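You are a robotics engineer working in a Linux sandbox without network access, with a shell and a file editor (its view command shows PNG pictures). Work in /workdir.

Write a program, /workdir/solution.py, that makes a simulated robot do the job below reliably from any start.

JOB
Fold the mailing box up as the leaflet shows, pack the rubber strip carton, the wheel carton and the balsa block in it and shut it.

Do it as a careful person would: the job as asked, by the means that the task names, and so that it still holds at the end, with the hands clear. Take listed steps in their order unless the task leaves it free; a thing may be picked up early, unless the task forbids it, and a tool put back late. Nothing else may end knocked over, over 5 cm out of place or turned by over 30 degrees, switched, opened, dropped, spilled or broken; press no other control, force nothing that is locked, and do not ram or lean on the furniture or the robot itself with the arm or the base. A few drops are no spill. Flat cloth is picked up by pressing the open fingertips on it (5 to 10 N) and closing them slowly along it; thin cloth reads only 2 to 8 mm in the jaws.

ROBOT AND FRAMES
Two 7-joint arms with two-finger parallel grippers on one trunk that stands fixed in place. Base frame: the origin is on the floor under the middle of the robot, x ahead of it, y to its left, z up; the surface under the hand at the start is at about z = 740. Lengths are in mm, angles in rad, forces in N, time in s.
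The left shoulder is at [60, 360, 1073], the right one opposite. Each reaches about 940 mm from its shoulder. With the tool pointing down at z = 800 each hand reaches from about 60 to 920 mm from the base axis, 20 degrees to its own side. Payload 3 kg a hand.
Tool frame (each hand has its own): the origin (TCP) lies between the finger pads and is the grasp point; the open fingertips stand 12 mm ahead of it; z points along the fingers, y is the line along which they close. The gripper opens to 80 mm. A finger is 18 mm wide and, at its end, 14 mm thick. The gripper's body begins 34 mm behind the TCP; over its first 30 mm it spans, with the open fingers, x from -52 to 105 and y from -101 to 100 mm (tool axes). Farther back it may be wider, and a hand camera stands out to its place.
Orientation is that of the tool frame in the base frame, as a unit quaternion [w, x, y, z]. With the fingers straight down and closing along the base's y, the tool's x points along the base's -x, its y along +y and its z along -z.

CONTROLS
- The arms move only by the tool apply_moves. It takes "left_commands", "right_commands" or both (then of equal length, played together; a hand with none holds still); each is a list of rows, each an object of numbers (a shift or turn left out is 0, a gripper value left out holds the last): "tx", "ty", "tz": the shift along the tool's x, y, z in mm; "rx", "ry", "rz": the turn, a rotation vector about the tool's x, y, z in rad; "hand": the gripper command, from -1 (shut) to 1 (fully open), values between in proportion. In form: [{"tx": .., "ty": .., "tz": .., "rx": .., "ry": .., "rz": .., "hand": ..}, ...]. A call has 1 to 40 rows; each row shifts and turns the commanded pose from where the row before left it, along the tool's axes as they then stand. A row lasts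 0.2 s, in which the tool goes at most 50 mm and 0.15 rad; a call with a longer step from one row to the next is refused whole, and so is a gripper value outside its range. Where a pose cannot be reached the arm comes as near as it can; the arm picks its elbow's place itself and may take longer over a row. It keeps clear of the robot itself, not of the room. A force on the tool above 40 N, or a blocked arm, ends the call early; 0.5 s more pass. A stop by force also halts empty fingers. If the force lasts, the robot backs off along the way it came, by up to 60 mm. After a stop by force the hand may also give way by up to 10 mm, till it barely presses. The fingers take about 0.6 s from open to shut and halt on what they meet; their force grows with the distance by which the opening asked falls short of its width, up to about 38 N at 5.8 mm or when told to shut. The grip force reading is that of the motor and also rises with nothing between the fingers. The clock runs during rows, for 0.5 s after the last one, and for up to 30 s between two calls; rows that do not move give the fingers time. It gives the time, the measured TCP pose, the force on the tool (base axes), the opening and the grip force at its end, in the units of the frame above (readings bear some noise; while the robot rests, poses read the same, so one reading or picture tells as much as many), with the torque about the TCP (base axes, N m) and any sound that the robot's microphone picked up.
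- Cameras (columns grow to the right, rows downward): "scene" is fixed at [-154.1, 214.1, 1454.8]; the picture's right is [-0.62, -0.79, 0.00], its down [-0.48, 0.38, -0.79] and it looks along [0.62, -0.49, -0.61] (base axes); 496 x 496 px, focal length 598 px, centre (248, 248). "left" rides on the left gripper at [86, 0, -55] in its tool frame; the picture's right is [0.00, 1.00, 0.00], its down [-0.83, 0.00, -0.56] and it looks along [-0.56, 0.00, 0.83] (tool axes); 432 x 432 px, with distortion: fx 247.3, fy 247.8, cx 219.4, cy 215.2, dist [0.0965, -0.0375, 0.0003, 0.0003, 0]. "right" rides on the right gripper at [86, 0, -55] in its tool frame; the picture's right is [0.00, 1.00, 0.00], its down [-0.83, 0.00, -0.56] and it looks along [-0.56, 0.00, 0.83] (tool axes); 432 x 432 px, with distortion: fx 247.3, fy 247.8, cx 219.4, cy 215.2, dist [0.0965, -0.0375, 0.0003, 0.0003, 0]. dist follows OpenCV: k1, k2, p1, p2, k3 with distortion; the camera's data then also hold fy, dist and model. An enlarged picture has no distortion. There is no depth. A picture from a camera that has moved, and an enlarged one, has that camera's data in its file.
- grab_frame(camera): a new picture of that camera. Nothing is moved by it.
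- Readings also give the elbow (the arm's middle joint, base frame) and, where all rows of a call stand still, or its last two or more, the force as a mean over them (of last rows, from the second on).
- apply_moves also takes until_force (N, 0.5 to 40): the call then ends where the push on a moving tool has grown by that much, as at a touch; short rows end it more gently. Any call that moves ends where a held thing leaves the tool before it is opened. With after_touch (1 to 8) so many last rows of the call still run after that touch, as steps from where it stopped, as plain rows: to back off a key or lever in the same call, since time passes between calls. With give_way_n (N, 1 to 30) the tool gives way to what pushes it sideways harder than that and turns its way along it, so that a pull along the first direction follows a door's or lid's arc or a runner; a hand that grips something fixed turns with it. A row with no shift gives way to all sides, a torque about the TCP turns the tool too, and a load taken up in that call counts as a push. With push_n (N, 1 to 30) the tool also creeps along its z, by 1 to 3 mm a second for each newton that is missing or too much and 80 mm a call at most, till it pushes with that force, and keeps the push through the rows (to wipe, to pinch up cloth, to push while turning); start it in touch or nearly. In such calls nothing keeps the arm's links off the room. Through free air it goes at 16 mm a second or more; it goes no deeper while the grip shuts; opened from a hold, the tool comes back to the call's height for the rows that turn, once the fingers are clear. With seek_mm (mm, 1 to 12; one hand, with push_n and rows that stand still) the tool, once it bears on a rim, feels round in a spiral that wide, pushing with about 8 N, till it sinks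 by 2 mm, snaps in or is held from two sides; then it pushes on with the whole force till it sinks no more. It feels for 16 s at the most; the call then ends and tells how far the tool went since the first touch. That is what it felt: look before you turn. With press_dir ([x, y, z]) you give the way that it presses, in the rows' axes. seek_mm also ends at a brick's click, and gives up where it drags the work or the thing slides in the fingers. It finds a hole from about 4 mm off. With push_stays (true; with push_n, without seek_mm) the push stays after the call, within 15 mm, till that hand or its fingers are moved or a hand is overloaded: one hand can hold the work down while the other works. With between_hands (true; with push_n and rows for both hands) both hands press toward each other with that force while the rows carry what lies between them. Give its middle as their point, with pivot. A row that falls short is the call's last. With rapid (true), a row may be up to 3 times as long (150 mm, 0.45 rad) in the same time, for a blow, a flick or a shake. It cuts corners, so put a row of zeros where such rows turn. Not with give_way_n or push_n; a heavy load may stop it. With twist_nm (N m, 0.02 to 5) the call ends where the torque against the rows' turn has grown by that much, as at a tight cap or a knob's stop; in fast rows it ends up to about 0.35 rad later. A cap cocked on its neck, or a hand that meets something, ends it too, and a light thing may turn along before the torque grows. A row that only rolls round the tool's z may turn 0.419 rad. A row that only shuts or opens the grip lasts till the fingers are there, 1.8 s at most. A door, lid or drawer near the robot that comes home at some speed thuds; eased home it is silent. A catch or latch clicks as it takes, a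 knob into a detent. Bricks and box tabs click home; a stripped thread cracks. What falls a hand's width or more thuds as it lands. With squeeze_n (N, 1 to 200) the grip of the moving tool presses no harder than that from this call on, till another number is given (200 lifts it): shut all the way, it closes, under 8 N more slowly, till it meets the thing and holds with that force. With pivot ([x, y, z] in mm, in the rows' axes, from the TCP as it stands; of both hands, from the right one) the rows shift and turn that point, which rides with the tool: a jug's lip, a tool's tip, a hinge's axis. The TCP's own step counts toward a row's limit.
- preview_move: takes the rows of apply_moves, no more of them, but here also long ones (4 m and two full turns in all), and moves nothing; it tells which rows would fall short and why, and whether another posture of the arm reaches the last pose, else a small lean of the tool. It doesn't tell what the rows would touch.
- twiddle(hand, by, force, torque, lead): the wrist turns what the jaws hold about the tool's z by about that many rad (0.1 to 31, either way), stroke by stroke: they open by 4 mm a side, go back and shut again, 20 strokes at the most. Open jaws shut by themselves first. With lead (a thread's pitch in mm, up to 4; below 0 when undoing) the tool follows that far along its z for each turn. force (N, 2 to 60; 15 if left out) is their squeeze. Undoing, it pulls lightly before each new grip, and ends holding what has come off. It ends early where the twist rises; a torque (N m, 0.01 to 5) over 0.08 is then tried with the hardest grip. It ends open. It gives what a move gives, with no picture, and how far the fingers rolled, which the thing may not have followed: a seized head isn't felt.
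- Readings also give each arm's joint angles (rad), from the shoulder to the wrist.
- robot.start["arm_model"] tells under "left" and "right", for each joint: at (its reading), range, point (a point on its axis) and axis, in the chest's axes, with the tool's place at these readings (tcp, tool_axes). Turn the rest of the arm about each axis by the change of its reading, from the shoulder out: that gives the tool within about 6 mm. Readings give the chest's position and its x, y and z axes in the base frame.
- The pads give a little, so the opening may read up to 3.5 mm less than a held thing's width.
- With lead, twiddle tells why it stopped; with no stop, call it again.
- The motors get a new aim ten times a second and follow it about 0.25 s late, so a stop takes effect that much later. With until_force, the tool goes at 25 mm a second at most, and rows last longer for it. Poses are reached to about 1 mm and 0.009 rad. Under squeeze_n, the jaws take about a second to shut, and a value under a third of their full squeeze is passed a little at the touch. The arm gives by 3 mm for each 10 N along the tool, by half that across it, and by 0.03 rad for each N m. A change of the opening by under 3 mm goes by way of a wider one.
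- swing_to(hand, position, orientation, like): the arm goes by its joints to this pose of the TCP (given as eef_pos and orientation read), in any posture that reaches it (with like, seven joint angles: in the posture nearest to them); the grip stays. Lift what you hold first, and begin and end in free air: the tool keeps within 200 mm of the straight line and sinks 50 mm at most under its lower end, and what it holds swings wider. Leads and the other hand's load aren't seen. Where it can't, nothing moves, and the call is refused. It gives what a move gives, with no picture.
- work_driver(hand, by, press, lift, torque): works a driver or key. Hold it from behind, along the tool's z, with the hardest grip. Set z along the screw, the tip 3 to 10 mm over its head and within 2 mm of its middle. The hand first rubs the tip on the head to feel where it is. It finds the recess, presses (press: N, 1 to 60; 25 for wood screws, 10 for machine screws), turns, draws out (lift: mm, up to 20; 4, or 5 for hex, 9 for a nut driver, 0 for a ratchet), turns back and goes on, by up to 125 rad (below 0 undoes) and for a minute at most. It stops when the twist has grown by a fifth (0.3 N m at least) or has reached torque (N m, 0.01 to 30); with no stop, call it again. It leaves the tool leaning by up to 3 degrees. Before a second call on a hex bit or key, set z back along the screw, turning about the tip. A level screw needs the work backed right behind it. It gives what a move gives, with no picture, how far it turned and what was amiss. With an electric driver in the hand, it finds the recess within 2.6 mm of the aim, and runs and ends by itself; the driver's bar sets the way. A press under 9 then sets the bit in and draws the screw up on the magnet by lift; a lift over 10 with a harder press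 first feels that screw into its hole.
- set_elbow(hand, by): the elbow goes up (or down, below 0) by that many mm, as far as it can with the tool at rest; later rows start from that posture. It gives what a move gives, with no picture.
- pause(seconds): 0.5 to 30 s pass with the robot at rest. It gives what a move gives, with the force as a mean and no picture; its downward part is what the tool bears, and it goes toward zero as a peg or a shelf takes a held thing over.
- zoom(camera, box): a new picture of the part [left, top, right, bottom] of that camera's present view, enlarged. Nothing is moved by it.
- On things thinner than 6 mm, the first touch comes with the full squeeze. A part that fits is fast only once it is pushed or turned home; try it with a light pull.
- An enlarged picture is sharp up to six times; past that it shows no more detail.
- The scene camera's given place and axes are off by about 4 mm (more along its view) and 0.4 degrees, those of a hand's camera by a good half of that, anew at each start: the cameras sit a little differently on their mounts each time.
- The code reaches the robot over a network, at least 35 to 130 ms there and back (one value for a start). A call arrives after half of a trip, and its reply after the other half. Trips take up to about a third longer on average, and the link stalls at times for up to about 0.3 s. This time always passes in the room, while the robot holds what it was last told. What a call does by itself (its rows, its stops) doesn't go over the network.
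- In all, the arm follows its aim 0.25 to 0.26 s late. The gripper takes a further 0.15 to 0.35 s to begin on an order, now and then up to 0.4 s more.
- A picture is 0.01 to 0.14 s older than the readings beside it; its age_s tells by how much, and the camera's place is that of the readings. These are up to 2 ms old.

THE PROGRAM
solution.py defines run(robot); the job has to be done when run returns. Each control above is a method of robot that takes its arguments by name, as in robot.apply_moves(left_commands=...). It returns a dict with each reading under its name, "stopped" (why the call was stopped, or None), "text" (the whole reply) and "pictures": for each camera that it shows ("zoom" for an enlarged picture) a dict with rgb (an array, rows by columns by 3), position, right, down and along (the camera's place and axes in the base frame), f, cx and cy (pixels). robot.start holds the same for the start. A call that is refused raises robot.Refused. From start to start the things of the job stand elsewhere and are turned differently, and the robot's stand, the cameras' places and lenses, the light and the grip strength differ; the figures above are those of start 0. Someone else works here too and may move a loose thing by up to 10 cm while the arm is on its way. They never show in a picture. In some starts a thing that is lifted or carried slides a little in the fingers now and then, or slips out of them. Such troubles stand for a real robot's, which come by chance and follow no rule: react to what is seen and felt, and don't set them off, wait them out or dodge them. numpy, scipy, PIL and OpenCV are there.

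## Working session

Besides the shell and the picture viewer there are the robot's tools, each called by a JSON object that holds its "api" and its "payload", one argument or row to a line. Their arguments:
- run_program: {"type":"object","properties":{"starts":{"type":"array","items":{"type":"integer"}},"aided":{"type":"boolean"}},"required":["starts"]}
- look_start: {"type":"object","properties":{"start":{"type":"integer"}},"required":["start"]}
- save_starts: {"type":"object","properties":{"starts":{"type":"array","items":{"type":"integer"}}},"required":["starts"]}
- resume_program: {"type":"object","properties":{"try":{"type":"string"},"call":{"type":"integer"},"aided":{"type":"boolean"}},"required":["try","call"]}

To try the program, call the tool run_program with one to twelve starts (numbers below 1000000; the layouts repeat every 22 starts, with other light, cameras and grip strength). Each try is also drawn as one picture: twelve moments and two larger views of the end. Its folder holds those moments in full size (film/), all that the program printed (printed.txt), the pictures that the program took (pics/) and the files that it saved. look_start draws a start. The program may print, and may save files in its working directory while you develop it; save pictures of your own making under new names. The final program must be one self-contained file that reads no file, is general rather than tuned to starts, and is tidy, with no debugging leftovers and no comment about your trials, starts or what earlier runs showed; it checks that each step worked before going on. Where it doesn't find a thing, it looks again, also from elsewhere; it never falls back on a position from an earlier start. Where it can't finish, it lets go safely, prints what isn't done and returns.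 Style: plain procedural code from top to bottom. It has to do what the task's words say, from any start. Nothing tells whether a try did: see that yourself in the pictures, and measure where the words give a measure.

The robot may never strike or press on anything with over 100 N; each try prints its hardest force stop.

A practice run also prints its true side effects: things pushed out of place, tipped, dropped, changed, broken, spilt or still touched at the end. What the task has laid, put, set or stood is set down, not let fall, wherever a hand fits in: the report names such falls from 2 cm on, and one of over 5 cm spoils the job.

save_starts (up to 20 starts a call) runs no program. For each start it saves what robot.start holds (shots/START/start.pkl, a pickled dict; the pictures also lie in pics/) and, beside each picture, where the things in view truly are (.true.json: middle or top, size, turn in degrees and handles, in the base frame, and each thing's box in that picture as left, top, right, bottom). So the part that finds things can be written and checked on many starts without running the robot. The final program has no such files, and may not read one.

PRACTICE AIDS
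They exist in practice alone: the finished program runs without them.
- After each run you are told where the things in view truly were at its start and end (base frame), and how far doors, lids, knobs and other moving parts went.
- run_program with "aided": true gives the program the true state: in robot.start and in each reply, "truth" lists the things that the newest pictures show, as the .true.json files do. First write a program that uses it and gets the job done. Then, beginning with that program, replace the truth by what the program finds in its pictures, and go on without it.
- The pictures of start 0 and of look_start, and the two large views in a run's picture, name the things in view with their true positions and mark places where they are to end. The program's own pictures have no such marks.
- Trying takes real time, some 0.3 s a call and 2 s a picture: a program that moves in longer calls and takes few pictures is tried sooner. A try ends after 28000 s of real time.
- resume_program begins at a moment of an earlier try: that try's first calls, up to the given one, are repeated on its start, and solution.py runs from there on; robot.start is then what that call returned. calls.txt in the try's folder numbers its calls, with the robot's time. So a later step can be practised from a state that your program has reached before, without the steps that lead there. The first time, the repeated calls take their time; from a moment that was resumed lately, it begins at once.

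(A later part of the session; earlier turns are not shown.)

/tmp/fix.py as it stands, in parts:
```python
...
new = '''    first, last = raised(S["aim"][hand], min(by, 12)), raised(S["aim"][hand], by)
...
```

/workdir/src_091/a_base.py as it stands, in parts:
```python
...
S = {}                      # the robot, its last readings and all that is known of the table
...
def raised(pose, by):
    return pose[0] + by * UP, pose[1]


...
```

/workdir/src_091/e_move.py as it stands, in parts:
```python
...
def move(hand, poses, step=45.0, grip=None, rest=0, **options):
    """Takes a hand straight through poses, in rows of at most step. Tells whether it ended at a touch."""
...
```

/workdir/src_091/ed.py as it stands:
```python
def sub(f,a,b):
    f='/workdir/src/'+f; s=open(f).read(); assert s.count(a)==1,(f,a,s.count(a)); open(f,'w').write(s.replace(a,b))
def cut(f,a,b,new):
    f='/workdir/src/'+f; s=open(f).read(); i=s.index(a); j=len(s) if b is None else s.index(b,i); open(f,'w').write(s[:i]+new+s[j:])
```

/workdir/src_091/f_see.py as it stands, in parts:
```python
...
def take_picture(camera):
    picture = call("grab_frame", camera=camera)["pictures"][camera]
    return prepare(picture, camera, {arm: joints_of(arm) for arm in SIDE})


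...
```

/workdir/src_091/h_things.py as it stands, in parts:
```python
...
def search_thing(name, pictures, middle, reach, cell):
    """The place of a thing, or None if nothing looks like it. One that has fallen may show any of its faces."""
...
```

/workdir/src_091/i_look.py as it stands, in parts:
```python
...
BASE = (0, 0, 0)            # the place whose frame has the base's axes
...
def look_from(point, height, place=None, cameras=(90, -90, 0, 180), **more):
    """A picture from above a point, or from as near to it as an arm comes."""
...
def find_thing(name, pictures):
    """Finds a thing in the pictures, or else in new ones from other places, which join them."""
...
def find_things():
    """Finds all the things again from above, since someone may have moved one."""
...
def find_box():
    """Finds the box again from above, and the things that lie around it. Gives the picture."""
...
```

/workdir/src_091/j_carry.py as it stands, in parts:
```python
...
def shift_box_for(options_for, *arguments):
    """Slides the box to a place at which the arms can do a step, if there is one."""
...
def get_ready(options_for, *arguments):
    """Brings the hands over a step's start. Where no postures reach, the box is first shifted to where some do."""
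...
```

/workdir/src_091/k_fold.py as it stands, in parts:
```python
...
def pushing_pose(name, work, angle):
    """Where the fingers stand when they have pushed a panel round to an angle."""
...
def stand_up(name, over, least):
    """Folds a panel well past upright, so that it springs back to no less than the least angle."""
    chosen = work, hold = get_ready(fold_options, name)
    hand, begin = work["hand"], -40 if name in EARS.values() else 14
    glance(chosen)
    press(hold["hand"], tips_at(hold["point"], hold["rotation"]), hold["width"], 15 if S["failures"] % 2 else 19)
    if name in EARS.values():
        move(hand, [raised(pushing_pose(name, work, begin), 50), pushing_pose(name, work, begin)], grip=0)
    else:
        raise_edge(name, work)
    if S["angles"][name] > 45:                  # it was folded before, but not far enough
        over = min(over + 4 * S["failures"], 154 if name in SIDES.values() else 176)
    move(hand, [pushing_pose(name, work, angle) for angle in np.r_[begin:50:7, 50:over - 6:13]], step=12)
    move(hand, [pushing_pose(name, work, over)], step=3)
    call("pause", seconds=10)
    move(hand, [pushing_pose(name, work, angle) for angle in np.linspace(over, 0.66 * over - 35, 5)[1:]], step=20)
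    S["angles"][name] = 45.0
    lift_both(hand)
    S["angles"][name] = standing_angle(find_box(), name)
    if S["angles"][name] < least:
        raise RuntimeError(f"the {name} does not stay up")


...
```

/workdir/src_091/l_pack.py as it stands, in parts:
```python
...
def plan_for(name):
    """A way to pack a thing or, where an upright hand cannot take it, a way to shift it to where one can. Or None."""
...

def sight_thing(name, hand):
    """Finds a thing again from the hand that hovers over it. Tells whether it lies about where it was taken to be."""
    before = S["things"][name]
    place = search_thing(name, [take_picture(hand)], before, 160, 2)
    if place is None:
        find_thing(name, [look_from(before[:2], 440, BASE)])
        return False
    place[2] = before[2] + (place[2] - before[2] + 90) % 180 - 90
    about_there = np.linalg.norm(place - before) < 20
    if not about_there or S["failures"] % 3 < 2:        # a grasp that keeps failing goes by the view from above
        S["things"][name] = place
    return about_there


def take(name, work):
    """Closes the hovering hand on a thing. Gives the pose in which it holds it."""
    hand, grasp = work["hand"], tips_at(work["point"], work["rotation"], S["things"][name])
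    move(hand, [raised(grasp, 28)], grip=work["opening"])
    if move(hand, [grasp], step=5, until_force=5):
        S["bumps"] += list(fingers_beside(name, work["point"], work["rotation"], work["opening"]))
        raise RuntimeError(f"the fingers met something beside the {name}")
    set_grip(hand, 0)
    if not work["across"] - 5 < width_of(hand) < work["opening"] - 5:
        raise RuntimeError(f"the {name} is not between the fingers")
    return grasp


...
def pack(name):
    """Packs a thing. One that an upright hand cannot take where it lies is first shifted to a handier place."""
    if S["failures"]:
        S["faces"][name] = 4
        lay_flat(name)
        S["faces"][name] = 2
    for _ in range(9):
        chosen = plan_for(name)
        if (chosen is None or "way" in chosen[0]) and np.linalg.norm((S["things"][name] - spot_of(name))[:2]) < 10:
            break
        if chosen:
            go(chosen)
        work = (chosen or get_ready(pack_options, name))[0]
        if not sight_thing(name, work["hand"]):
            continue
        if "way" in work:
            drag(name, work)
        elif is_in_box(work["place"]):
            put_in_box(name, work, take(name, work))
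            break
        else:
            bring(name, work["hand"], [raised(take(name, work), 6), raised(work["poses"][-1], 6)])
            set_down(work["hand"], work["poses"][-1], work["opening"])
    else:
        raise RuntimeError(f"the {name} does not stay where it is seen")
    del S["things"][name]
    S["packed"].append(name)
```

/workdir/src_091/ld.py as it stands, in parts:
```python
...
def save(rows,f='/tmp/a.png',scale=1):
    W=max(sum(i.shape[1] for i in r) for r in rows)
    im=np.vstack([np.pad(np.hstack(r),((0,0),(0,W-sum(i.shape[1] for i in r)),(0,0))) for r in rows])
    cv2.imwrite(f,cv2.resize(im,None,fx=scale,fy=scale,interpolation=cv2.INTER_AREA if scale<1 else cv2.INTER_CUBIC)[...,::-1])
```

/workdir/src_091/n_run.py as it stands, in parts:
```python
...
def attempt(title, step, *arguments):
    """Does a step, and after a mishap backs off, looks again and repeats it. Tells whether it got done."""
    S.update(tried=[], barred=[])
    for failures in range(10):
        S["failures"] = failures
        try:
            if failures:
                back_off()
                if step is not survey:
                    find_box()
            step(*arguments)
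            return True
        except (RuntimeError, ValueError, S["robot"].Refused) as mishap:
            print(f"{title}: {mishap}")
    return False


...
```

```bash
cd /workdir/runs/091_start154; ls; cat printed.txt | tail -30; ls pics | tail -80 | head -40; ls pics | wc -l; tail -5 calls.txt; cat ../091_start158/printed.txt | tail -20; cat ../../t136.py; cat ../../src/e_move.py
```

```text
calls.txt
film
film.png
pics
printed.txt
solution.py
fold up the right side: no safe way for the arms
pack the balsa block: the balsa block does not stay where it is seen
pack the balsa block: no safe way for the arms
pack the balsa block: the balsa block does not stay where it is seen
pack the balsa block: no safe way for the arms
pack the balsa block: the balsa block does not stay where it is seen
pack the balsa block: no safe way for the arms
pack the balsa block: no safe way for the arms
pack the balsa block: no safe way for the arms
pack the balsa block: the balsa block does not stay where it is seen
pack the balsa block: no safe way for the arms
withdraw the hands: no safe way for the arms
Not done: pack the balsa block, crease the left wing, crease the right wing, crease the flap, shut the lid
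377_right.json
377_right.png
380_right.json
380_right.png
382_right.json
382_right.png
384_right.json
384_right.png
386_right.json
386_right.png
388_right.json
388_right.png
390_right.json
390_right.png
393_left.json
393_left.png
396_left.json
396_left.png
398_left.json
398_left.png
402_right.json
402_right.png
409_right.json
409_right.png
411_right.json
411_right.png
414_right.json
414_right.png
416_right.json
416_right.png
418_right.json
418_right.png
420_right.json
420_right.png
422_right.json
422_right.png
424_right.json
424_right.png
426_right.json
426_right.png
202
421 907.0 s grab_frame
422 910.6 s swing_to
423 910.7 s grab_frame
424 914.4 s swing_to
425 914.4 s grab_frame
fold in the left front ear: the right hand did not get through: stopped in row 4 (right hand): the force on the tool passed its limit at 40 N (the readings are from after the stop); the commanded pose is now the measured one
fold in the left front ear: the right hand did not get through: stopped in row 4 (right hand): the force on the tool passed its limit at 40 N (the readings are from after the stop); the commanded pose is now the measured one
fold in the left front ear: the right hand did not get through: stopped in row 4 (right hand): the force on the tool passed its limit at 40 N (the readings are from after the stop); the commanded pose is now the measured one
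fold in the left front ear: the right hand did not get through: stopped in row 4 (right hand): the force on the tool passed its limit at 52 N (the readings are from after the stop); the commanded pose is now the measured one
fold in the left front ear: the right hand did not get through: stopped in row 4 (right hand): the force on the tool passed its limit at 40 N (the readings are from after the stop); the commanded pose is now the measured one
fold in the left front ear: the right hand did not get through: stopped in row 4 (right hand): the force on the tool passed its limit at 40 N (the readings are from after the stop); the commanded pose is now the measured one
fold in the left front ear: the right hand did not get through: stopped in row 4 (right hand): the force on the tool passed its limit at 42 N (the readings are from after the stop); the commanded pose is now the measured one
fold in the left front ear: the right hand did not get through: stopped in row 4 (right hand): the force on the tool passed its limit at 40 N (the readings are from after the stop); the commanded pose is now the measured one
fold in the left front ear: the right hand did not get through: stopped in row 4 (right hand): the force on the tool passed its limit at 46 N (the readings are from after the stop); the commanded pose is now the measured one
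fold in the left front ear: the right hand did not get through: stopped in row 4 (right hand): the force on the tool passed its limit at 48 N (the readings are from after the stop); the commanded pose is now the measured one
Not done: fold in the left front ear, fold in the right front ear, fold in the left back ear, fold in the right back ear, roll in the front wall, pack the rubber strip carton, pack the wheel carton, pack the balsa block, crease the left wing, crease the right wing, crease the flap, shut the lid
exec(open('solution_085.py').read())
np.set_printoptions(precision=2, suppress=True, linewidth=200)
L = vec(0.394, 0.782, 0.915, 1.794, -0.752, 0.955, -1.499); R = vec(-1.148, 0.749, 0.922, 2.48, -1.347, 0.588, -0.653)
def pairs(L, R):
    B = balls_of('left', L), balls_of('right', R)
    d = np.linalg.norm(B[0][:, None] - B[1], axis=-1) - BALLS[:, 4, None] - BALLS[:, 4]
    return [(int(i), int(j), round(d[i, j], 1)) for i, j in zip(*np.unravel_index(np.argsort(d.ravel())[:3], d.shape))]
print(pairs(L, R), 'swivels', swivel_of('left', link_frames('left', L)), swivel_of('right', link_frames('right', R)))
f = link_frames('right', R)[7]; p, r = f[:3, 3], f[:3, :3]
for aside in (0, 25, 50, 90):
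  for az in range(0, 360, 45) if aside else [0]:
    j = R.copy(); out = []
    for s in (0, .33, .66, 1):
        j = joints_for('right', (p + (12 + s * 115) * UP + s * aside * heading(az), r), j)[0]
        out.append(pairs(L, j)[0])
    print(aside, az, out)
print(balls_of('left', L)[:21]); print(balls_of('right', R)[:21])
print('-----')
S['readings'] = {'left_joint angles': L, 'right_joint angles': R, 'right_eef_pos': [480.1, -359.0, 755.0], 'right_orientation': [-0.001, 0.708, -0.706, 0.001]}
p, r = pose_of('right')
for dz in (-8, -5, -3, 0):
  for dx in (-2, 0, 2):
    S['aim'] = {'right': (p + [dx, 0, dz], r)}
    by = TABLE + 130 + TIP - S['aim']['right'][0][2]
    way = [raised(S['aim']['right'], 12), raised(S['aim']['right'], by)]
    print(dz, dx, rows_through('right', way) is not None, pairs(L, joints_for('right', way[0], R)[0])[0])
for dz in range(0, 60, 5): print(dz, pairs(L, joints_for('right', (p + dz * UP, r), R)[0])[0])


# ---------------------------------------------------------------- moving

def call(control, **arguments):
    reply = getattr(S["robot"], control)(**arguments)
    S["readings"].update(reply)
    S["clicks"] += sum(line.count("click") for line in reply["text"].split("\n") if "heard" in line)
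    return reply


def pose_of(hand):
    w, x, y, z = S["readings"][hand + "_orientation"]
    return vec(*S["readings"][hand + "_eef_pos"]), Rotation.from_quat([x, y, z, w]).as_matrix()


def joints_of(hand):
    return vec(*S["readings"][hand + "_joint angles"])


def width_of(hand):
    return S["readings"][hand + "_grip_width"]


def tips_of(hand):
    position, rotation = pose_of(hand)
    return to_box(position + TIP * rotation[:, 2])


def force_on(hand):
    return vec(*S["readings"][hand + "_ft_force"]) @ frame()[1]


def rows_through(hand, poses, step=45.0):
    """The rows that take a hand straight through poses, or None if the arms would touch on the way."""
    position, rotation = S["aim"][hand]
    joints, still = joints_of(hand), balls_of(OTHER[hand], joints_of(OTHER[hand]))
    least = min(4, arm_gap(balls_of(hand, joints), still) - 2)
    rows = []
    for pose in poses:
        shift, spin = pose[0] - position, rotation_vector(rotation.T @ pose[1])
        count = int(max(np.linalg.norm(shift) / step, np.linalg.norm(spin) / 0.14)) + 1
        for _ in range(count):
            row = np.r_[shift @ rotation, spin] / count
            rows.append(dict(zip(("tx", "ty", "tz", "rx", "ry", "rz"), row.tolist())))
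            position, rotation = position + shift / count, rotation @ Rotation.from_rotvec(spin / count).as_matrix()
            joints = joints_for(hand, (position, rotation), joints)[0]
            if arm_gap(balls_of(hand, joints), still) < least:
                return None
    return rows


def move(hand, poses, step=45.0, grip=None, rest=0, **options):
    """Takes a hand straight through poses, in rows of at most step. Tells whether it ended at a touch."""
    rows = rows_through(hand, poses, step)
    if rows is None:
        raise RuntimeError("the arms would touch")
    rows += [{"tx": 0.0} for _ in range(rest)]
    if grip is not None:
        rows[0]["hand"] = grip / 40 - 1
    for first in range(0, len(rows), 40):
        reply = call("apply_moves", **{hand + "_commands": rows[first:first + 40]}, **options)
        if reply["stopped"]:
            S["aim"][hand] = pose_of(hand)
            if "until_force" in options and "limit" not in reply["stopped"]:
                return True
            S["aim"][OTHER[hand]] = pose_of(OTHER[hand])
            raise RuntimeError(f"the {hand} hand did not get through: {reply['stopped']}")
    give = 0 if "out of reach" in reply["text"] else np.linalg.norm(S["readings"][hand + "_ft_force"]) / 1.5 + 2
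    short = np.linalg.norm(pose_of(hand)[0] - poses[-1][0]) > 4 + 1.5 * give
    S["aim"][hand] = poses[-1] if give and not short else pose_of(hand)
    if short:
        S["barred"].append(pose_key(hand, poses[-1]))
        raise RuntimeError(f"the {hand} hand fell short")
    return False


def set_grip(hand, width, **options):
    call("apply_moves", **{hand + "_commands": [{"hand": width / 40 - 1}]}, **options)


def gets_through(hand, poses, all_the_way=True):
    """Asks the robot, without moving, whether a hand can go straight through poses, or at least ends at the last."""
    rows = rows_through(hand, poses)
    if rows is None:
        return False
    text = call("preview_move", **{hand + "_commands": rows[:40]})["text"]
    return "fall short" not in text or not all_the_way and f" {len(rows)} (row" not in text


def lift(hand, height=HOVER):
    """Straight up till the fingertips are at least this high, or slanting where an arm is in the way."""
    by = TABLE + height + TIP - S["aim"][hand][0][2]
    if by < 1:
        return
    first, last = raised(S["aim"][hand], min(by, 12)), raised(S["aim"][hand], by)
    asides = [aside * heading(azimuth) for aside in (25, 50, 90) for azimuth in range(0, 360, 45)]
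    for early, aside in [(0, np.zeros(3))] + [(early, aside) for early in (0, 0.12) for aside in asides]:
        way = [(first[0] + early * aside, first[1]), (last[0] + aside, last[1])]
        if gets_through(hand, way, all_the_way=not aside.any()):
            move(hand, way)
            return
    raise RuntimeError(f"the {hand} hand has no way up")


def make_room(hand):
    """Moves a lifted hand a little aside, the way that takes it farthest from the other arm."""
    (position, rotation), still = S["aim"][hand], balls_of(OTHER[hand], joints_of(OTHER[hand]))
    best = arm_gap(balls_of(hand, joints_of(hand)), still), None
    for azimuth in range(0, 360, 45):
        pose = position + 40 * heading(azimuth), rotation
        balls = balls_of(hand, joints_for(hand, pose, joints_of(hand))[0])
        if arm_gap(balls, still) > best[0] and room_gap(balls) > 5 and gets_through(hand, [pose]):
            best = arm_gap(balls, still), pose
    if best[1] is not None:
        move(hand, [best[1]])


def lift_both(first, height=HOVER):
    """Lifts one hand and then the other. The order turns round, or the first steps aside, where they are in the way."""
    try:
        lift(first, height)
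    except RuntimeError:
        first = OTHER[first]
        lift(first, height)
    try:
        lift(OTHER[first], height)
    except RuntimeError:
        make_room(first)
        lift(OTHER[first], height)


def go(options):
    """Swings the hands of chosen options to their first poses."""
    if options is None:
        S["barred"] = []
        raise RuntimeError("no posture of the arms reaches there")
    refused = []
    S["tried"] += [key_of(option["hand"], option) for option in options]
    while True:
        goals = {option["hand"]: (option["poses"][0], option["joints"]) for option in options
                 if abs(option["joints"] - joints_of(option["hand"])).max() > 0.06
                 or np.linalg.norm(option["poses"][0][0] - S["aim"][option["hand"]][0]) > 10}
        swings = route(goals, refused) if goals else []
        if swings is None or len(refused) > 3:
            hands = [refused[-1][0][0]] if refused else goals
            S["barred"] += [pose_key(option["hand"], option["poses"][0])
                            for option in options if option["hand"] in hands and "rotation" in option]
            raise RuntimeError("no safe way for the arms")
        for hand, pose, joints in swings:
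            x, y, z, w = Rotation.from_matrix(pose[1]).as_quat().tolist()
            try:
                reply = call("swing_to", hand=hand, position=pose[0].tolist(), orientation=[w, x, y, z],
                             like=joints.tolist())
            except S["robot"].Refused:
                refused.append((pose_key(hand, pose_of(hand)), pose_key(hand, pose)))
                break
            S["aim"][hand] = pose_of(hand) if reply["stopped"] else pose
            if reply["stopped"]:
                raise RuntimeError(f"the {hand} arm was stopped: {reply['stopped']}")
        else:
            return


def bear_down(hand, force):
    """Lowers a hand that is in touch till it presses straight down with a force, which then stays."""
    for _ in range(6):
        lack = force * UP - S["readings"][hand + "_ft_force"]
        if abs(lack[2]) < 2.5 and np.linalg.norm(lack) < 5:
            return
        move(hand, [(S["aim"][hand][0] - np.clip(lack / 3.2, -5, 5), S["aim"][hand][1])], step=1.6)
    if force_on(hand)[2] < force / 2:
        raise RuntimeError("nothing firm to press on")


def back_off():
    """Eases off what the hands push against, sets down or lets go what they hold and lifts them clear."""
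    for hand in SIDE:
        force = vec(*S["readings"][hand + "_ft_force"])
        sideways = np.hypot(*force[:2])
        if sideways > max(3, force[2]):
            move(hand, [(pose_of(hand)[0] + 10 * force * [1, 1, 0] / sideways, S["aim"][hand][1])], step=8)
    hands = sorted(SIDE, key=lambda hand: S["readings"][hand + "_ft_force"][2])
    for hand in hands:
        if S["readings"][hand + "_grasp_force"] > 5 and width_of(hand) > 1.5:
            if width_of(hand) > 20:
                move(hand, [raised(S["aim"][hand], TABLE + TIP + 3 - S["aim"][hand][0][2])], step=5, until_force=4)
            set_grip(hand, min(width_of(hand) + 14, 80), squeeze_n=200)
    lift_both(hands[0])
```

```bash
cd /workdir; cat t268.py; cat src/f_see.py | sed -n 1,110p; cd runs/091_start154; tail -50 calls.txt | awk '{printf "%s ", $0} END {print ""}'; cat pics/424_right.json; cat pics/426_right.json; python3 -c "
from PIL import Image
ims=[Image.open(f'pics/{n}_right.png') for n in (420,422,424,426)]
o=Image.new('RGB',(432*4,432))
for i,m in enumerate(ims): o.paste(m,(432*i,0))
o.save('/workdir/v154.png')"
```

```text
import pickle
exec(open('solution_091.py').read())
np.set_printoptions(precision=2, suppress=True, linewidth=200)
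for run in ('090_start268', '090_start136'):
    P = pickle.load(open(f'runs/{run}/pics.pkl', 'rb'))
    S.update(mounts={h: np.zeros(6) for h in SIDE}, angles=dict.fromkeys(PANELS, 0.0), box=None, things={}, casts={}, faces=dict.fromkeys(THINGS, 1), sizes={}, packed=[], failures=0)
    Q = [prepare(dict(p), p['hand'], p['joints']) for p in P[:2]]
    print(run, 'box', search_box(Q), 'casts', S['casts'])
    if '136' in run:
        Q += [prepare(dict(p), p['hand'], p['joints']) for p in P[2:7]]
        S['box'] = search_box(Q[2:6]); print(fit_box(Q[2:6], calibrate=True), S['box'], S['casts'])
        for name in THINGS: print(name, search_thing(name, Q, vec(640, -120), 600, CELL))


# ---------------------------------------------------------------- pictures

def wood_colour(colours, camera):
    """The colour of the table's wood. Where a camera's warm cast makes the card pass for wood, that cast is noted."""
    cast = S["casts"].get(camera, 0)
    woody = colours[(abs(colours[..., 0] - cast - 0.525) < 0.275) & (abs(colours[..., 1] - 0.05) < 0.1)]
    if len(woody) < 2000:
        return vec(0.5 + cast, 0.06, 5.1)
    paleness = woody[:, 1] + 0.1 * woody[:, 2]          # the floor is darker and redder than the table
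    wood = np.median(woody[paleness >= np.percentile(paleness, 55)], 0)
    warmth, greenness, brightness = np.moveaxis(colours - wood, 2, 0)
    warmer = colours[(abs(warmth - 0.35) < 0.15) & (greenness > 0.005) & (greenness < 0.1) & (brightness > -0.4)]
    if wood[0] < 0.48 and len(warmer) > 10000:
        wood = np.median(warmer, 0)
        S["casts"][camera] = wood[0] - 0.48
    return wood


def prepare(picture, camera, joints):
    """Adds what the searches need: colours relative to the table's wood, and the arms that may hide things."""
    rgb = cv2.GaussianBlur(picture["rgb"].astype(np.float32), (0, 0), 0.6)
    red, green, blue = np.moveaxis(np.log(rgb + 8), 2, 0)
    if (rgb[..., 1] > 250).mean() > 0.4:        # over-exposed: only blue still tells wood from card
        green = np.where((rgb[..., 1] > 248) & (rgb[..., 2] < 246), blue + 0.3, green)
    red = np.where(rgb[..., 0] > 248, np.maximum(red, green + 0.62 * (green - blue)), red)
    colours = np.dstack([red - blue, green - (red + blue) / 2, green])      # warmth, greenness, brightness
    wood = wood_colour(colours, camera)
    arms = [np.c_[balls_of(arm, joints[arm]), BALLS[:, 4] + 6][BALL_LINK < (6 if arm == camera else 8)] for arm in SIDE]
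    return dict(picture, camera=camera, rgb=rgb, colours=(colours - wood).astype(np.float32), arms=np.vstack(arms),
                axes=np.column_stack([picture["right"], picture["down"], picture["along"]]),
                fy=picture.get("fy", picture["f"]), dist=picture.get("dist", np.zeros(5)))


def take_picture(camera):
    picture = call("grab_frame", camera=camera)["pictures"][camera]
    return prepare(picture, camera, {arm: joints_of(arm) for arm in SIDE})


def project(picture, points, mount=None):
    """Pixels of points in the base frame, allowing for how the camera sits on its mount."""
    mount = S["mounts"].get(picture["camera"], np.zeros(6)) if mount is None else mount
    askew = Rotation.from_rotvec(mount[3:], degrees=True).as_matrix()
    rays = ((points - picture["position"]) @ picture["axes"] - mount[:3]) @ askew
    x, y = np.clip(np.moveaxis(rays[..., :2] / np.maximum(rays[..., 2:], 1), -1, 0), -1.2, 1.2)
    k1, k2, p1, p2, k3 = picture["dist"]
    r2 = x * x + y * y
    grown = 1 + r2 * (k1 + r2 * (k2 + r2 * k3))
    return np.stack([picture["cx"] + picture["f"] * (x * grown + 2 * p1 * x * y + p2 * (r2 + 2 * x * x)),
                     picture["cy"] + picture["fy"] * (y * grown + p1 * (r2 + 2 * y * y) + 2 * p2 * x * y)], -1)


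def in_view(picture, points):
    """Which points the picture shows past the arms and, if it is a hand's, above that hand's fingers."""
    pixels = project(picture, points)
    last_row, last_column = vec(*picture["rgb"].shape[:2]) - 4
    if picture["camera"] in SIDE:
        last_row = picture["cy"] + 0.23 * picture["fy"]
    shown = (pixels.min(-1) > 3) & (pixels[..., 0] < last_column) & (pixels[..., 1] < last_row)
    rays = points - picture["position"]
    length = np.linalg.norm(rays, axis=-1)
    for ball in picture["arms"]:
        centre = ball[:3] - picture["position"]
        along = rays @ centre / length
        shown &= (centre @ centre - along ** 2 > ball[3] ** 2) | (along < 0) | (along > length + ball[3])
    return shown


def sample(image, pixels):
    pixels = pixels.astype(np.float32)
    return cv2.remap(image, pixels[..., 0], pixels[..., 1], cv2.INTER_LINEAR, borderMode=cv2.BORDER_REPLICATE)


def grid_points(corner, shape, cell, height):
    x, y = np.meshgrid(corner[0] + cell * np.arange(shape[0]), corner[1] + cell * np.arange(shape[1]), indexing="ij")
    return np.dstack([x, y, np.full(shape, TABLE + height)])


def from_above(picture, points):
    """The picture's colours at a grid of points, and which of them it shows."""
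    return sample(picture["colours"], project(picture, points)), in_view(picture, points)


def is_card(colours):
    warmth, greenness, brightness = np.moveaxis(colours, -1, 0)
    return (warmth < -0.22) & (warmth > -0.75) & (abs(greenness + 0.06) < 0.09) & (brightness > -0.35)


def is_wood(colours):
    return (abs(colours[..., 0]) < 0.17) & (abs(colours[..., 1]) < 0.04) & (abs(colours[..., 2] + 0.15) < 0.45)


def is_floor(colours):
    return colours @ [-0.1, 1, 0.04] < -0.02


def to_cells(points):
    """Map cells of points, as OpenCV draws them."""
    return np.round((points[..., 1::-1] - MAP_CORNER[::-1]) / CELL).astype(np.int32)


def draw_box(place):
    """The map cells under the box as it is folded now."""
    drawn = np.zeros(MAP_SHAPE, np.uint8)
    for name, (rotation, shift) in panel_frames(S["angles"]).items():
        corners = np.c_[PANELS[name][3], np.zeros(len(PANELS[name][3]))] @ rotation.T + shift
        cv2.fillPoly(drawn, [to_cells(to_base(corners, place))], 1)
    return drawn

376 784.6 s grab_frame 377 788.5 s swing_to 378 791.6 s swing_to 379 791.7 s grab_frame 380 795.4 s swing_to 381 795.5 s grab_frame 382 802.2 s swing_to 383 802.2 s grab_frame 384 807.2 s swing_to 385 807.2 s grab_frame 386 817.1 s swing_to 387 817.2 s grab_frame 388 825.7 s swing_to 389 825.8 s grab_frame 390 833.9 s swing_to 391 834.0 s grab_frame 392 836.2 s swing_to 393 840.6 s swing_to 394 845.2 s swing_to 395 845.2 s grab_frame 396 853.5 s swing_to 397 854.5 s apply_moves 398 857.8 s apply_moves 399 857.9 s preview_move 400 859.1 s apply_moves 401 864.5 s swing_to 402 864.5 s grab_frame 403 868.0 s swing_to 404 868.0 s grab_frame 405 872.7 s swing_to 406 872.8 s grab_frame 407 877.6 s swing_to 408 877.6 s grab_frame 409 882.0 s swing_to 410 882.0 s grab_frame 411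 886.5 s swing_to 412 886.6 s grab_frame 413 891.0 s swing_to 414 891.0 s grab_frame 415 895.6 s swing_to 416 895.6 s grab_frame 417 899.9 s swing_to 418 900.2 s grab_frame 419 903.9 s swing_to 420 907.0 s swing_to 421 907.0 s grab_frame 422 910.6 s swing_to 423 910.7 s grab_frame 424 914.4 s swing_to 425 914.4 s grab_frame 
{"position": [505.6, -493.9, 944.1], "right": [-0.9844, 0.1762, 0.0018], "down": [0.1467, 0.8139, 0.5622], "along": [0.0977, 0.5537, -0.827], "f": 247.3, "cx": 219.4, "cy": 215.2, "fy": 247.8, "dist": [0.0965, -0.0375, 0.0003, 0.0003, 0], "model": "radial", "age_s": 0.016}{"position": [558.3, -463.4, 944.3], "right": [0.0713, -0.9975, -0.0031], "down": [-0.8256, -0.0608, 0.5611], "along": [-0.5598, -0.0375, -0.8278], "f": 247.3, "cx": 219.4, "cy": 215.2, "fy": 247.8, "dist": [0.0965, -0.0375, 0.0003, 0.0003, 0], "model": "radial", "age_s": 0.028}
```

View /workdir/v154.png

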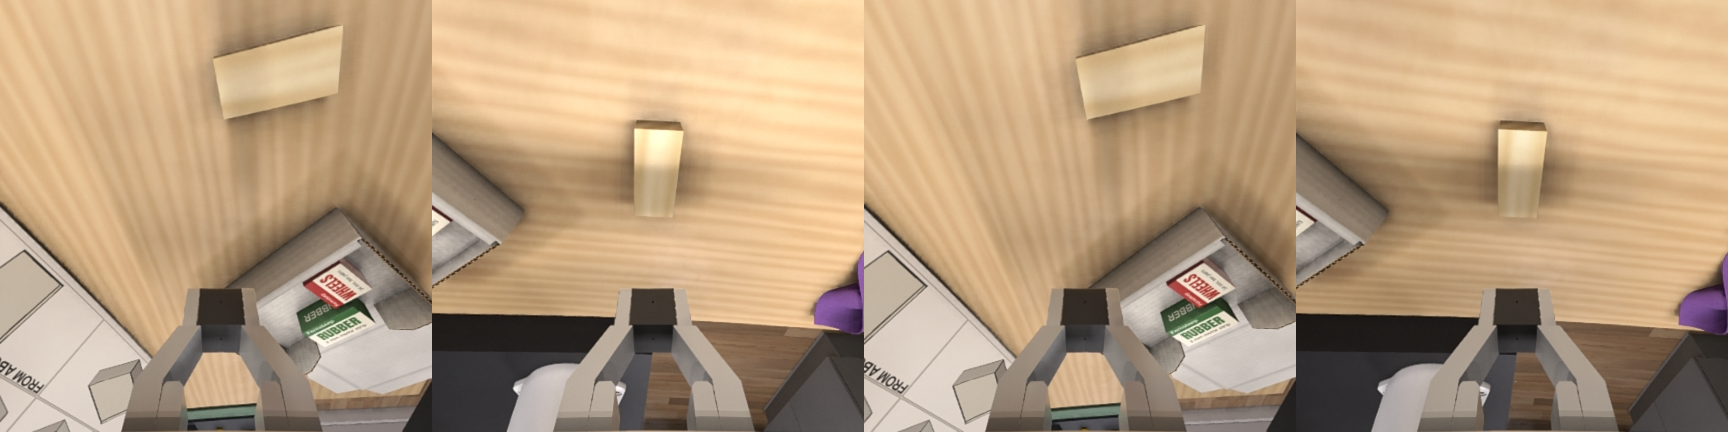

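```bash
cd /workdir/src; cat > p1.py <<'EOF'
exec(open('ed.py').read())
cut('l_pack.py', 'def sight_thing(name, hand):', 'def take(name, work):', '''def sight_thing(name, hand, sure):
    """Finds a thing again from the hand that hovers over it. Tells whether it lies about where it was taken to be.

    The hand's shadow can mislead this view, so it does not overrule a place that is sure.
    """
    before = S["things"][name]
    place = search_thing(name, [take_picture(hand)], before, 160, 2)
    if place is not None:
        place[2] = before[2] + (place[2] - before[2] + 90) % 180 - 90
    about_there = place is not None and np.linalg.norm(place - before) < 20
    if sure and (not about_there or S["failures"] % 3 == 2):
        return True
    if place is None:
        find_thing(name, [look_from(before[:2], 440, BASE)])
    else:
        S["things"][name] = place
    return about_there


''')
sub('l_pack.py', '''    for _ in range(9):
        chosen = plan_for(name)''', '''    for rounds in range(9):
        chosen = plan_for(name)''')
sub('l_pack.py', '''        if not sight_thing(name, work["hand"]):
''', '''        if not sight_thing(name, work["hand"], sure=rounds == 0 and S["failures"] % 3 > 0):
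''')
sub('k_fold.py', '''    chosen = work, hold = get_ready(fold_options, name)
''', '''    if S["failures"] == 4:                      # the step does not work where the box lies
        shift_box_for(fold_options, name)
    chosen = work, hold = get_ready(fold_options, name)
''')
sub('k_fold.py', '''        move(hand, [raised(pushing_pose(name, work, begin), 50), pushing_pose(name, work, begin)], grip=0)
''', '''        move(hand, [raised(pushing_pose(name, work, begin), 50)], grip=0)
        if move(hand, [pushing_pose(name, work, begin)], step=5, until_force=8 + 2 * S["failures"]):
            raise RuntimeError(f"the fingers met something beside the {name}")
''')
sub('n_run.py', '''                if step is not survey:
                    find_box()
''', '''                if step in (stand_up, roll_front_wall) and failures % 2:
                    find_things()
                if step is not survey:
                    find_box()
''')
EOF
python3 p1.py; cat ed.py; ./mk a_base.py b_arm.py c_model.py d_plan.py e_move.py f_see.py g_find.py h_things.py i_look.py j_carry.py k_fold.py l_pack.py m_lid.py n_run.py; cd ..; awk 'length>120' solution.py; python3 -m py_compile solution.py; diff solution_091.py solution.py
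```

```text
def sub(f,a,b):
    f='/workdir/src/'+f; s=open(f).read(); assert s.count(a)==1,(f,a,s.count(a)); open(f,'w').write(s.replace(a,b))
def cut(f,a,b,new):
    f='/workdir/src/'+f; s=open(f).read(); i=s.index(a); j=len(s) if b is None else s.index(b,i); open(f,'w').write(s[:i]+new+s[j:])
1332a1333,1334
>     if S["failures"] == 4:                      # the step does not work where the box lies
>         shift_box_for(fold_options, name)
1338c1340,1342
<         move(hand, [raised(pushing_pose(name, work, begin), 50), pushing_pose(name, work, begin)], grip=0)
---
>         move(hand, [raised(pushing_pose(name, work, begin), 50)], grip=0)
>         if move(hand, [pushing_pose(name, work, begin)], step=5, until_force=8 + 2 * S["failures"]):
>             raise RuntimeError(f"the fingers met something beside the {name}")
1602,1603c1606,1610
< def sight_thing(name, hand):
<     """Finds a thing again from the hand that hovers over it. Tells whether it lies about where it was taken to be."""
---
> def sight_thing(name, hand, sure):
>     """Finds a thing again from the hand that hovers over it. Tells whether it lies about where it was taken to be.
> 
>     The hand's shadow can mislead this view, so it does not overrule a place that is sure.
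>     """
1605a1613,1617
>     if place is not None:
>         place[2] = before[2] + (place[2] - before[2] + 90) % 180 - 90
>     about_there = place is not None and np.linalg.norm(place - before) < 20
>     if sure and (not about_there or S["failures"] % 3 == 2):
>         return True
1608,1611c1620
<         return False
<     place[2] = before[2] + (place[2] - before[2] + 90) % 180 - 90
<     about_there = np.linalg.norm(place - before) < 20
<     if not about_there or S["failures"] % 3 < 2:        # a grasp that keeps failing goes by the view from above
---
>     else:
1702c1711
<     for _ in range(9):
---
>     for rounds in range(9):
1709c1718
<         if not sight_thing(name, work["hand"]):
---
>         if not sight_thing(name, work["hand"], sure=rounds == 0 and S["failures"] % 3 > 0):
1840a1850,1851
>                 if step in (stand_up, roll_front_wall) and failures % 2:
>                     find_things()
```

```bash
cd /workdir; cp solution.py solution_092.py; cp -r src src_092
```

```text
(no output)
```

{"api": "run_program", "payload": {
  "starts": [154,158,164,165,166,167,168,169,170,171,172,173]
}}

```text
start 154: the program ran to its end; ended at 1038 s after 535 calls; force stops 0; side effects: none; picture: runs/092_start154/film.png
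truly, at the start (base frame, mm): mailing box middle [507.0, -232.0, 741.0], turned -5.0 degrees; rubber strip carton middle [337.0, -560.0, 754.0], turned -128.0 degrees; mailing box inside top [507.0, -230.0, 743.0], turned -5.0 degrees; wheel carton middle [457.0, -584.0, 753.0], turned -27.0 degrees; balsa block middle [475.0, -472.0, 752.0], turned -179.0 degrees; mailing box back wall middle [516.0, -131.0, 741.0], turned to -0.0 degrees (shut 90.0, open 0.0); mailing box lid middle [524.0, -35.0, 741.0], turned to 0.0 degrees (shut 90.0, open 0.0); mailing box left front ear middle [379.0, -325.0, 741.0], turned to -0.0 degrees (shut 90.0, open 0.0); mailing box left back ear middle [397.0, -121.0, 741.0], turned to 0.0 degrees (shut 90.0, open 0.0); mailing box left lid wing middle [416.0, -22.0, 741.0], turned to 0.0 degrees (shut 90.0, open 0.0); mailing box inner wall middle [493.0, -385.0, 741.0], turned to 0.0 degrees (shut 90.0, open 0.0); mailing box wall top middle [496.0, -359.0, 741.0], turned to -0.0 degrees (shut 90.0, open 0.0); mailing box lid flap middle [533.0, 57.0, 741.0], turned to 0.0 degrees (shut 90.0, open 0.0); mailing box front wall middle [498.0, -333.0, 741.0], turned to -0.0 degrees (shut 90.0, open 0.0); mailing box left side middle [388.0, -221.0, 741.0], turned to 0.0 degrees (shut 90.0, open 0.0); mailing box right lid wing middle [633.0, -41.0, 741.0], turned to 0.0 degrees (shut 90.0, open 0.0)
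truly, at the end (base frame, mm): mailing box inside top [415.0, -265.0, 743.0], turned 10.0 degrees; polishing cloth middle [393.0, -761.0, 754.0], its own corners [[282.0, -688.0, 755.0], [308.0, -775.0, 741.0], [508.0, -782.0, 741.0], [452.0, -673.0, 741.0]], 38% lying open; mailing box wall top middle [428.0, -342.0, 787.0], turned to 81.5 degrees (shut 90.0, open 0.0); mailing box front wall middle [429.0, -345.0, 764.0], turned to 89.4 degrees (shut 90.0, open 0.0); mailing box inner wall middle [427.0, -338.0, 765.0], turned to 97.5 degrees (shut 90.0, open 0.0); mailing box lid flap middle [427.0, -334.0, 763.0], turned to 85.0 degrees (shut 90.0, open 0.0); fuselage middle [643.0, 350.0, 797.0], turned -90.0 degrees
truly, parts that move: mailing box back wall turns from 90 (shut) to 0 (open) degrees: -0 at the start, -0.1 to 87.8 on the way, 87.3 at the end; mailing box lid turns from 90 (shut) to 0 (open) degrees: 0 at the start, -0.2 to 94.6 on the way, 94.6 at the end; mailing box left front ear turns from 90 (shut) to 0 (open) degrees: -0 at the start, -10.5 to 151.5 on the way, 89.6 at the end; mailing box left back ear turns from 90 (shut) to 0 (open) degrees: 0 at the start, -10.5 to 158.9 on the way, 89.4 at the end; mailing box left lid wing turns from 90 (shut) to 0 (open) degrees: 0 at the start, 0 to 165.9 on the way, 98.2 at the end; mailing box inner wall turns from 90 (shut) to 0 (open) degrees: 0 at the start, -1.5 to 108.8 on the way, 97.5 at the end; mailing box wall top turns from 90 (shut) to 0 (open) degrees: -0 at the start, -0 to 97.5 on the way, 81.5 at the end; mailing box lid flap turns from 90 (shut) to 0 (open) degrees: 0 at the start, 0 to 105.2 on the way, 85 at the end
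fold up the right side: no safe way for the arms
pack the rubber strip carton: the rubber strip carton is not between the fingers
pack the rubber strip carton: no safe way for the arms
pack the balsa block: the balsa block does not stay where it is seen
pack the balsa block: no safe way for the arms
The box is packed and shut.

start 158: the program ran to its end; ended at 1153 s after 629 calls; force stops 1, the hardest at 40 N; side effects: none; picture: runs/092_start158/film.png
truly, at the start (base frame, mm): mailing box middle [387.0, -299.0, 741.0], turned 9.0 degrees; rubber strip carton middle [518.0, -603.0, 754.0], turned 160.0 degrees; mailing box inside top [386.0, -297.0, 743.0], turned 9.0 degrees; wheel carton middle [345.0, -527.0, 753.0], turned -77.0 degrees; balsa block middle [335.0, -656.0, 752.0], turned 127.0 degrees; mailing box right back ear middle [489.0, -181.0, 741.0], turned to 0.0 degrees (shut 90.0, open 0.0); mailing box right lid wing middle [464.0, -83.0, 741.0], turned to 0.0 degrees (shut 90.0, open 0.0); mailing box inner wall middle [410.0, -450.0, 741.0], turned to 0.0 degrees (shut 90.0, open 0.0); box leaflet middle [767.0, -236.0, 873.0], turned -99.0 degrees; mailing box wall top middle [406.0, -425.0, 741.0], turned to -0.0 degrees (shut 90.0, open 0.0); mailing box front wall middle [402.0, -400.0, 741.0], turned to -0.0 degrees (shut 90.0, open 0.0); mailing box left front ear middle [285.0, -420.0, 741.0], turned to -0.0 degrees (shut 90.0, open 0.0); mailing box right side middle [504.0, -281.0, 741.0], turned to 0.0 degrees (shut 90.0, open 0.0); mailing box lid middle [356.0, -103.0, 741.0], turned to 0.0 degrees (shut 90.0, open 0.0); mailing box back wall middle [371.0, -198.0, 741.0], turned to -0.0 degrees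 (shut 90.0, open 0.0); mailing box right front ear middle [520.0, -384.0, 741.0], turned to -0.0 degrees (shut 90.0, open 0.0)
truly, at the end (base frame, mm): mailing box middle [402.0, -297.0, 741.0], turned -11.0 degrees; mailing box inside top [402.0, -295.0, 743.0], turned -11.0 degrees; mailing box wall top middle [387.0, -371.0, 787.0], turned to 81.6 degrees (shut 90.0, open 0.0); mailing box front wall middle [387.0, -374.0, 764.0], turned to 89.4 degrees (shut 90.0, open 0.0); polishing cloth middle [393.0, -811.0, 754.0], its own corners [[282.0, -738.0, 755.0], [308.0, -825.0, 741.0], [508.0, -832.0, 741.0], [452.0, -723.0, 741.0]], 38% lying open; mailing box inner wall middle [388.0, -368.0, 765.0], turned to 97.4 degrees (shut 90.0, open 0.0); mailing box lid flap middle [389.0, -363.0, 762.0], turned to 84.5 degrees (shut 90.0, open 0.0)
truly, parts that move: mailing box right back ear turns from 90 (shut) to 0 (open) degrees: 0 at the start, -12.3 to 159 on the way, 89.4 at the end; mailing box right lid wing turns from 90 (shut) to 0 (open) degrees: 0 at the start, 0 to 166.5 on the way, 98.6 at the end; mailing box inner wall turns from 90 (shut) to 0 (open) degrees: 0 at the start, -1.5 to 109 on the way, 97.4 at the end; mailing box wall top turns from 90 (shut) to 0 (open) degrees: -0 at the start, -0 to 97.6 on the way, 81.6 at the end; mailing box front wall turns from 90 (shut) to 0 (open) degrees: -0 at the start, -0 to 90.6 on the way, 89.4 at the end; mailing box left front ear turns from 90 (shut) to 0 (open) degrees: -0 at the start, -16.9 to 150 on the way, 89.6 at the end; mailing box right side turns from 90 (shut) to 0 (open) degrees: 0 at the start, 0 to 140.3 on the way, 89.6 at the end; mailing box lid turns from 90 (shut) to 0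 (open) degrees: 0 at the start, -0.2 to 95.2 on the way, 95.2 at the end
fold up the left side: the left side does not stay up
fold up the left side: the left hand did not get through: stopped in row 2 (right hand): the force on the tool passed its limit at 40 N (the readings are from after the stop); the commanded pose is now the measured one
The box is packed and shut.

start 164: the program ran to its end; ended at 869 s after 458 calls; force stops 0; side effects: none; picture: runs/092_start164/film.png
truly, at the start (base frame, mm): mailing box middle [545.0, -247.0, 741.0], turned 6.0 degrees; rubber strip carton middle [636.0, -514.0, 754.0], turned -114.0 degrees; mailing box inside top [545.0, -245.0, 743.0], turned 6.0 degrees; wheel carton middle [530.0, -509.0, 753.0], turned 99.0 degrees; balsa block middle [429.0, -513.0, 752.0], turned -158.0 degrees; mailing box back wall middle [535.0, -145.0, 741.0], turned to -0.0 degrees (shut 90.0, open 0.0); mailing box lid middle [525.0, -49.0, 741.0], turned to 0.0 degrees (shut 90.0, open 0.0); mailing box left lid wing middle [417.0, -57.0, 741.0], turned to 0.0 degrees (shut 90.0, open 0.0); mailing box left back ear middle [417.0, -158.0, 741.0], turned to 0.0 degrees (shut 90.0, open 0.0); mailing box right lid wing middle [634.0, -36.0, 741.0], turned to 0.0 degrees (shut 90.0, open 0.0); mailing box lid flap middle [516.0, 42.0, 741.0], turned to 0.0 degrees (shut 90.0, open 0.0); mailing box right back ear middle [653.0, -134.0, 741.0], turned to 0.0 degrees (shut 90.0, open 0.0); mailing box left side middle [426.0, -258.0, 741.0], turned to 0.0 degrees (shut 90.0, open 0.0); mailing box left front ear middle [437.0, -362.0, 741.0], turned to -0.0 degrees (shut 90.0, open 0.0); mailing box right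 side middle [664.0, -235.0, 741.0], turned to 0.0 degrees (shut 90.0, open 0.0); mailing box front wall middle [555.0, -348.0, 741.0], turned to -0.0 degrees (shut 90.0, open 0.0)
truly, at the end (base frame, mm): mailing box middle [446.0, -255.0, 741.0], turned -8.0 degrees; mailing box inside top [446.0, -253.0, 743.0], turned -8.0 degrees; polishing cloth middle [443.0, -761.0, 754.0], its own corners [[332.0, -688.0, 755.0], [358.0, -775.0, 741.0], [558.0, -782.0, 741.0], [502.0, -673.0, 741.0]], 38% lying open; mailing box wall top middle [435.0, -330.0, 787.0], turned to 82.0 degrees (shut 90.0, open 0.0); mailing box front wall middle [435.0, -333.0, 764.0], turned to 89.4 degrees (shut 90.0, open 0.0); mailing box inner wall middle [436.0, -326.0, 765.0], turned to 97.1 degrees (shut 90.0, open 0.0)
truly, parts that move: mailing box back wall turns from 90 (shut) to 0 (open) degrees: -0 at the start, -0.1 to 87.4 on the way, 87.4 at the end; mailing box lid turns from 90 (shut) to 0 (open) degrees: 0 at the start, -0.2 to 95.2 on the way, 95.2 at the end; mailing box left lid wing turns from 90 (shut) to 0 (open) degrees: 0 at the start, 0 to 167.5 on the way, 99.3 at the end; mailing box left back ear turns from 90 (shut) to 0 (open) degrees: 0 at the start, -13.7 to 158.8 on the way, 89.4 at the end; mailing box right lid wing turns from 90 (shut) to 0 (open) degrees: 0 at the start, 0 to 165.8 on the way, 97.9 at the end; mailing box lid flap turns from 90 (shut) to 0 (open) degrees: 0 at the start, 0 to 102.3 on the way, 84.5 at the end; mailing box right back ear turns from 90 (shut) to 0 (open) degrees: 0 at the start, -14.8 to 159.4 on the way, 89.6 at the end; mailing box left side turns from 90 (shut) to 0 (open) degrees: 0 at the start, 0 to 141 on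 the way, 89.6 at the end
The box is packed and shut.

start 165: the program ran to its end; ended at 1022 s after 542 calls; force stops 0; side effects: none; picture: runs/092_start165/film.png
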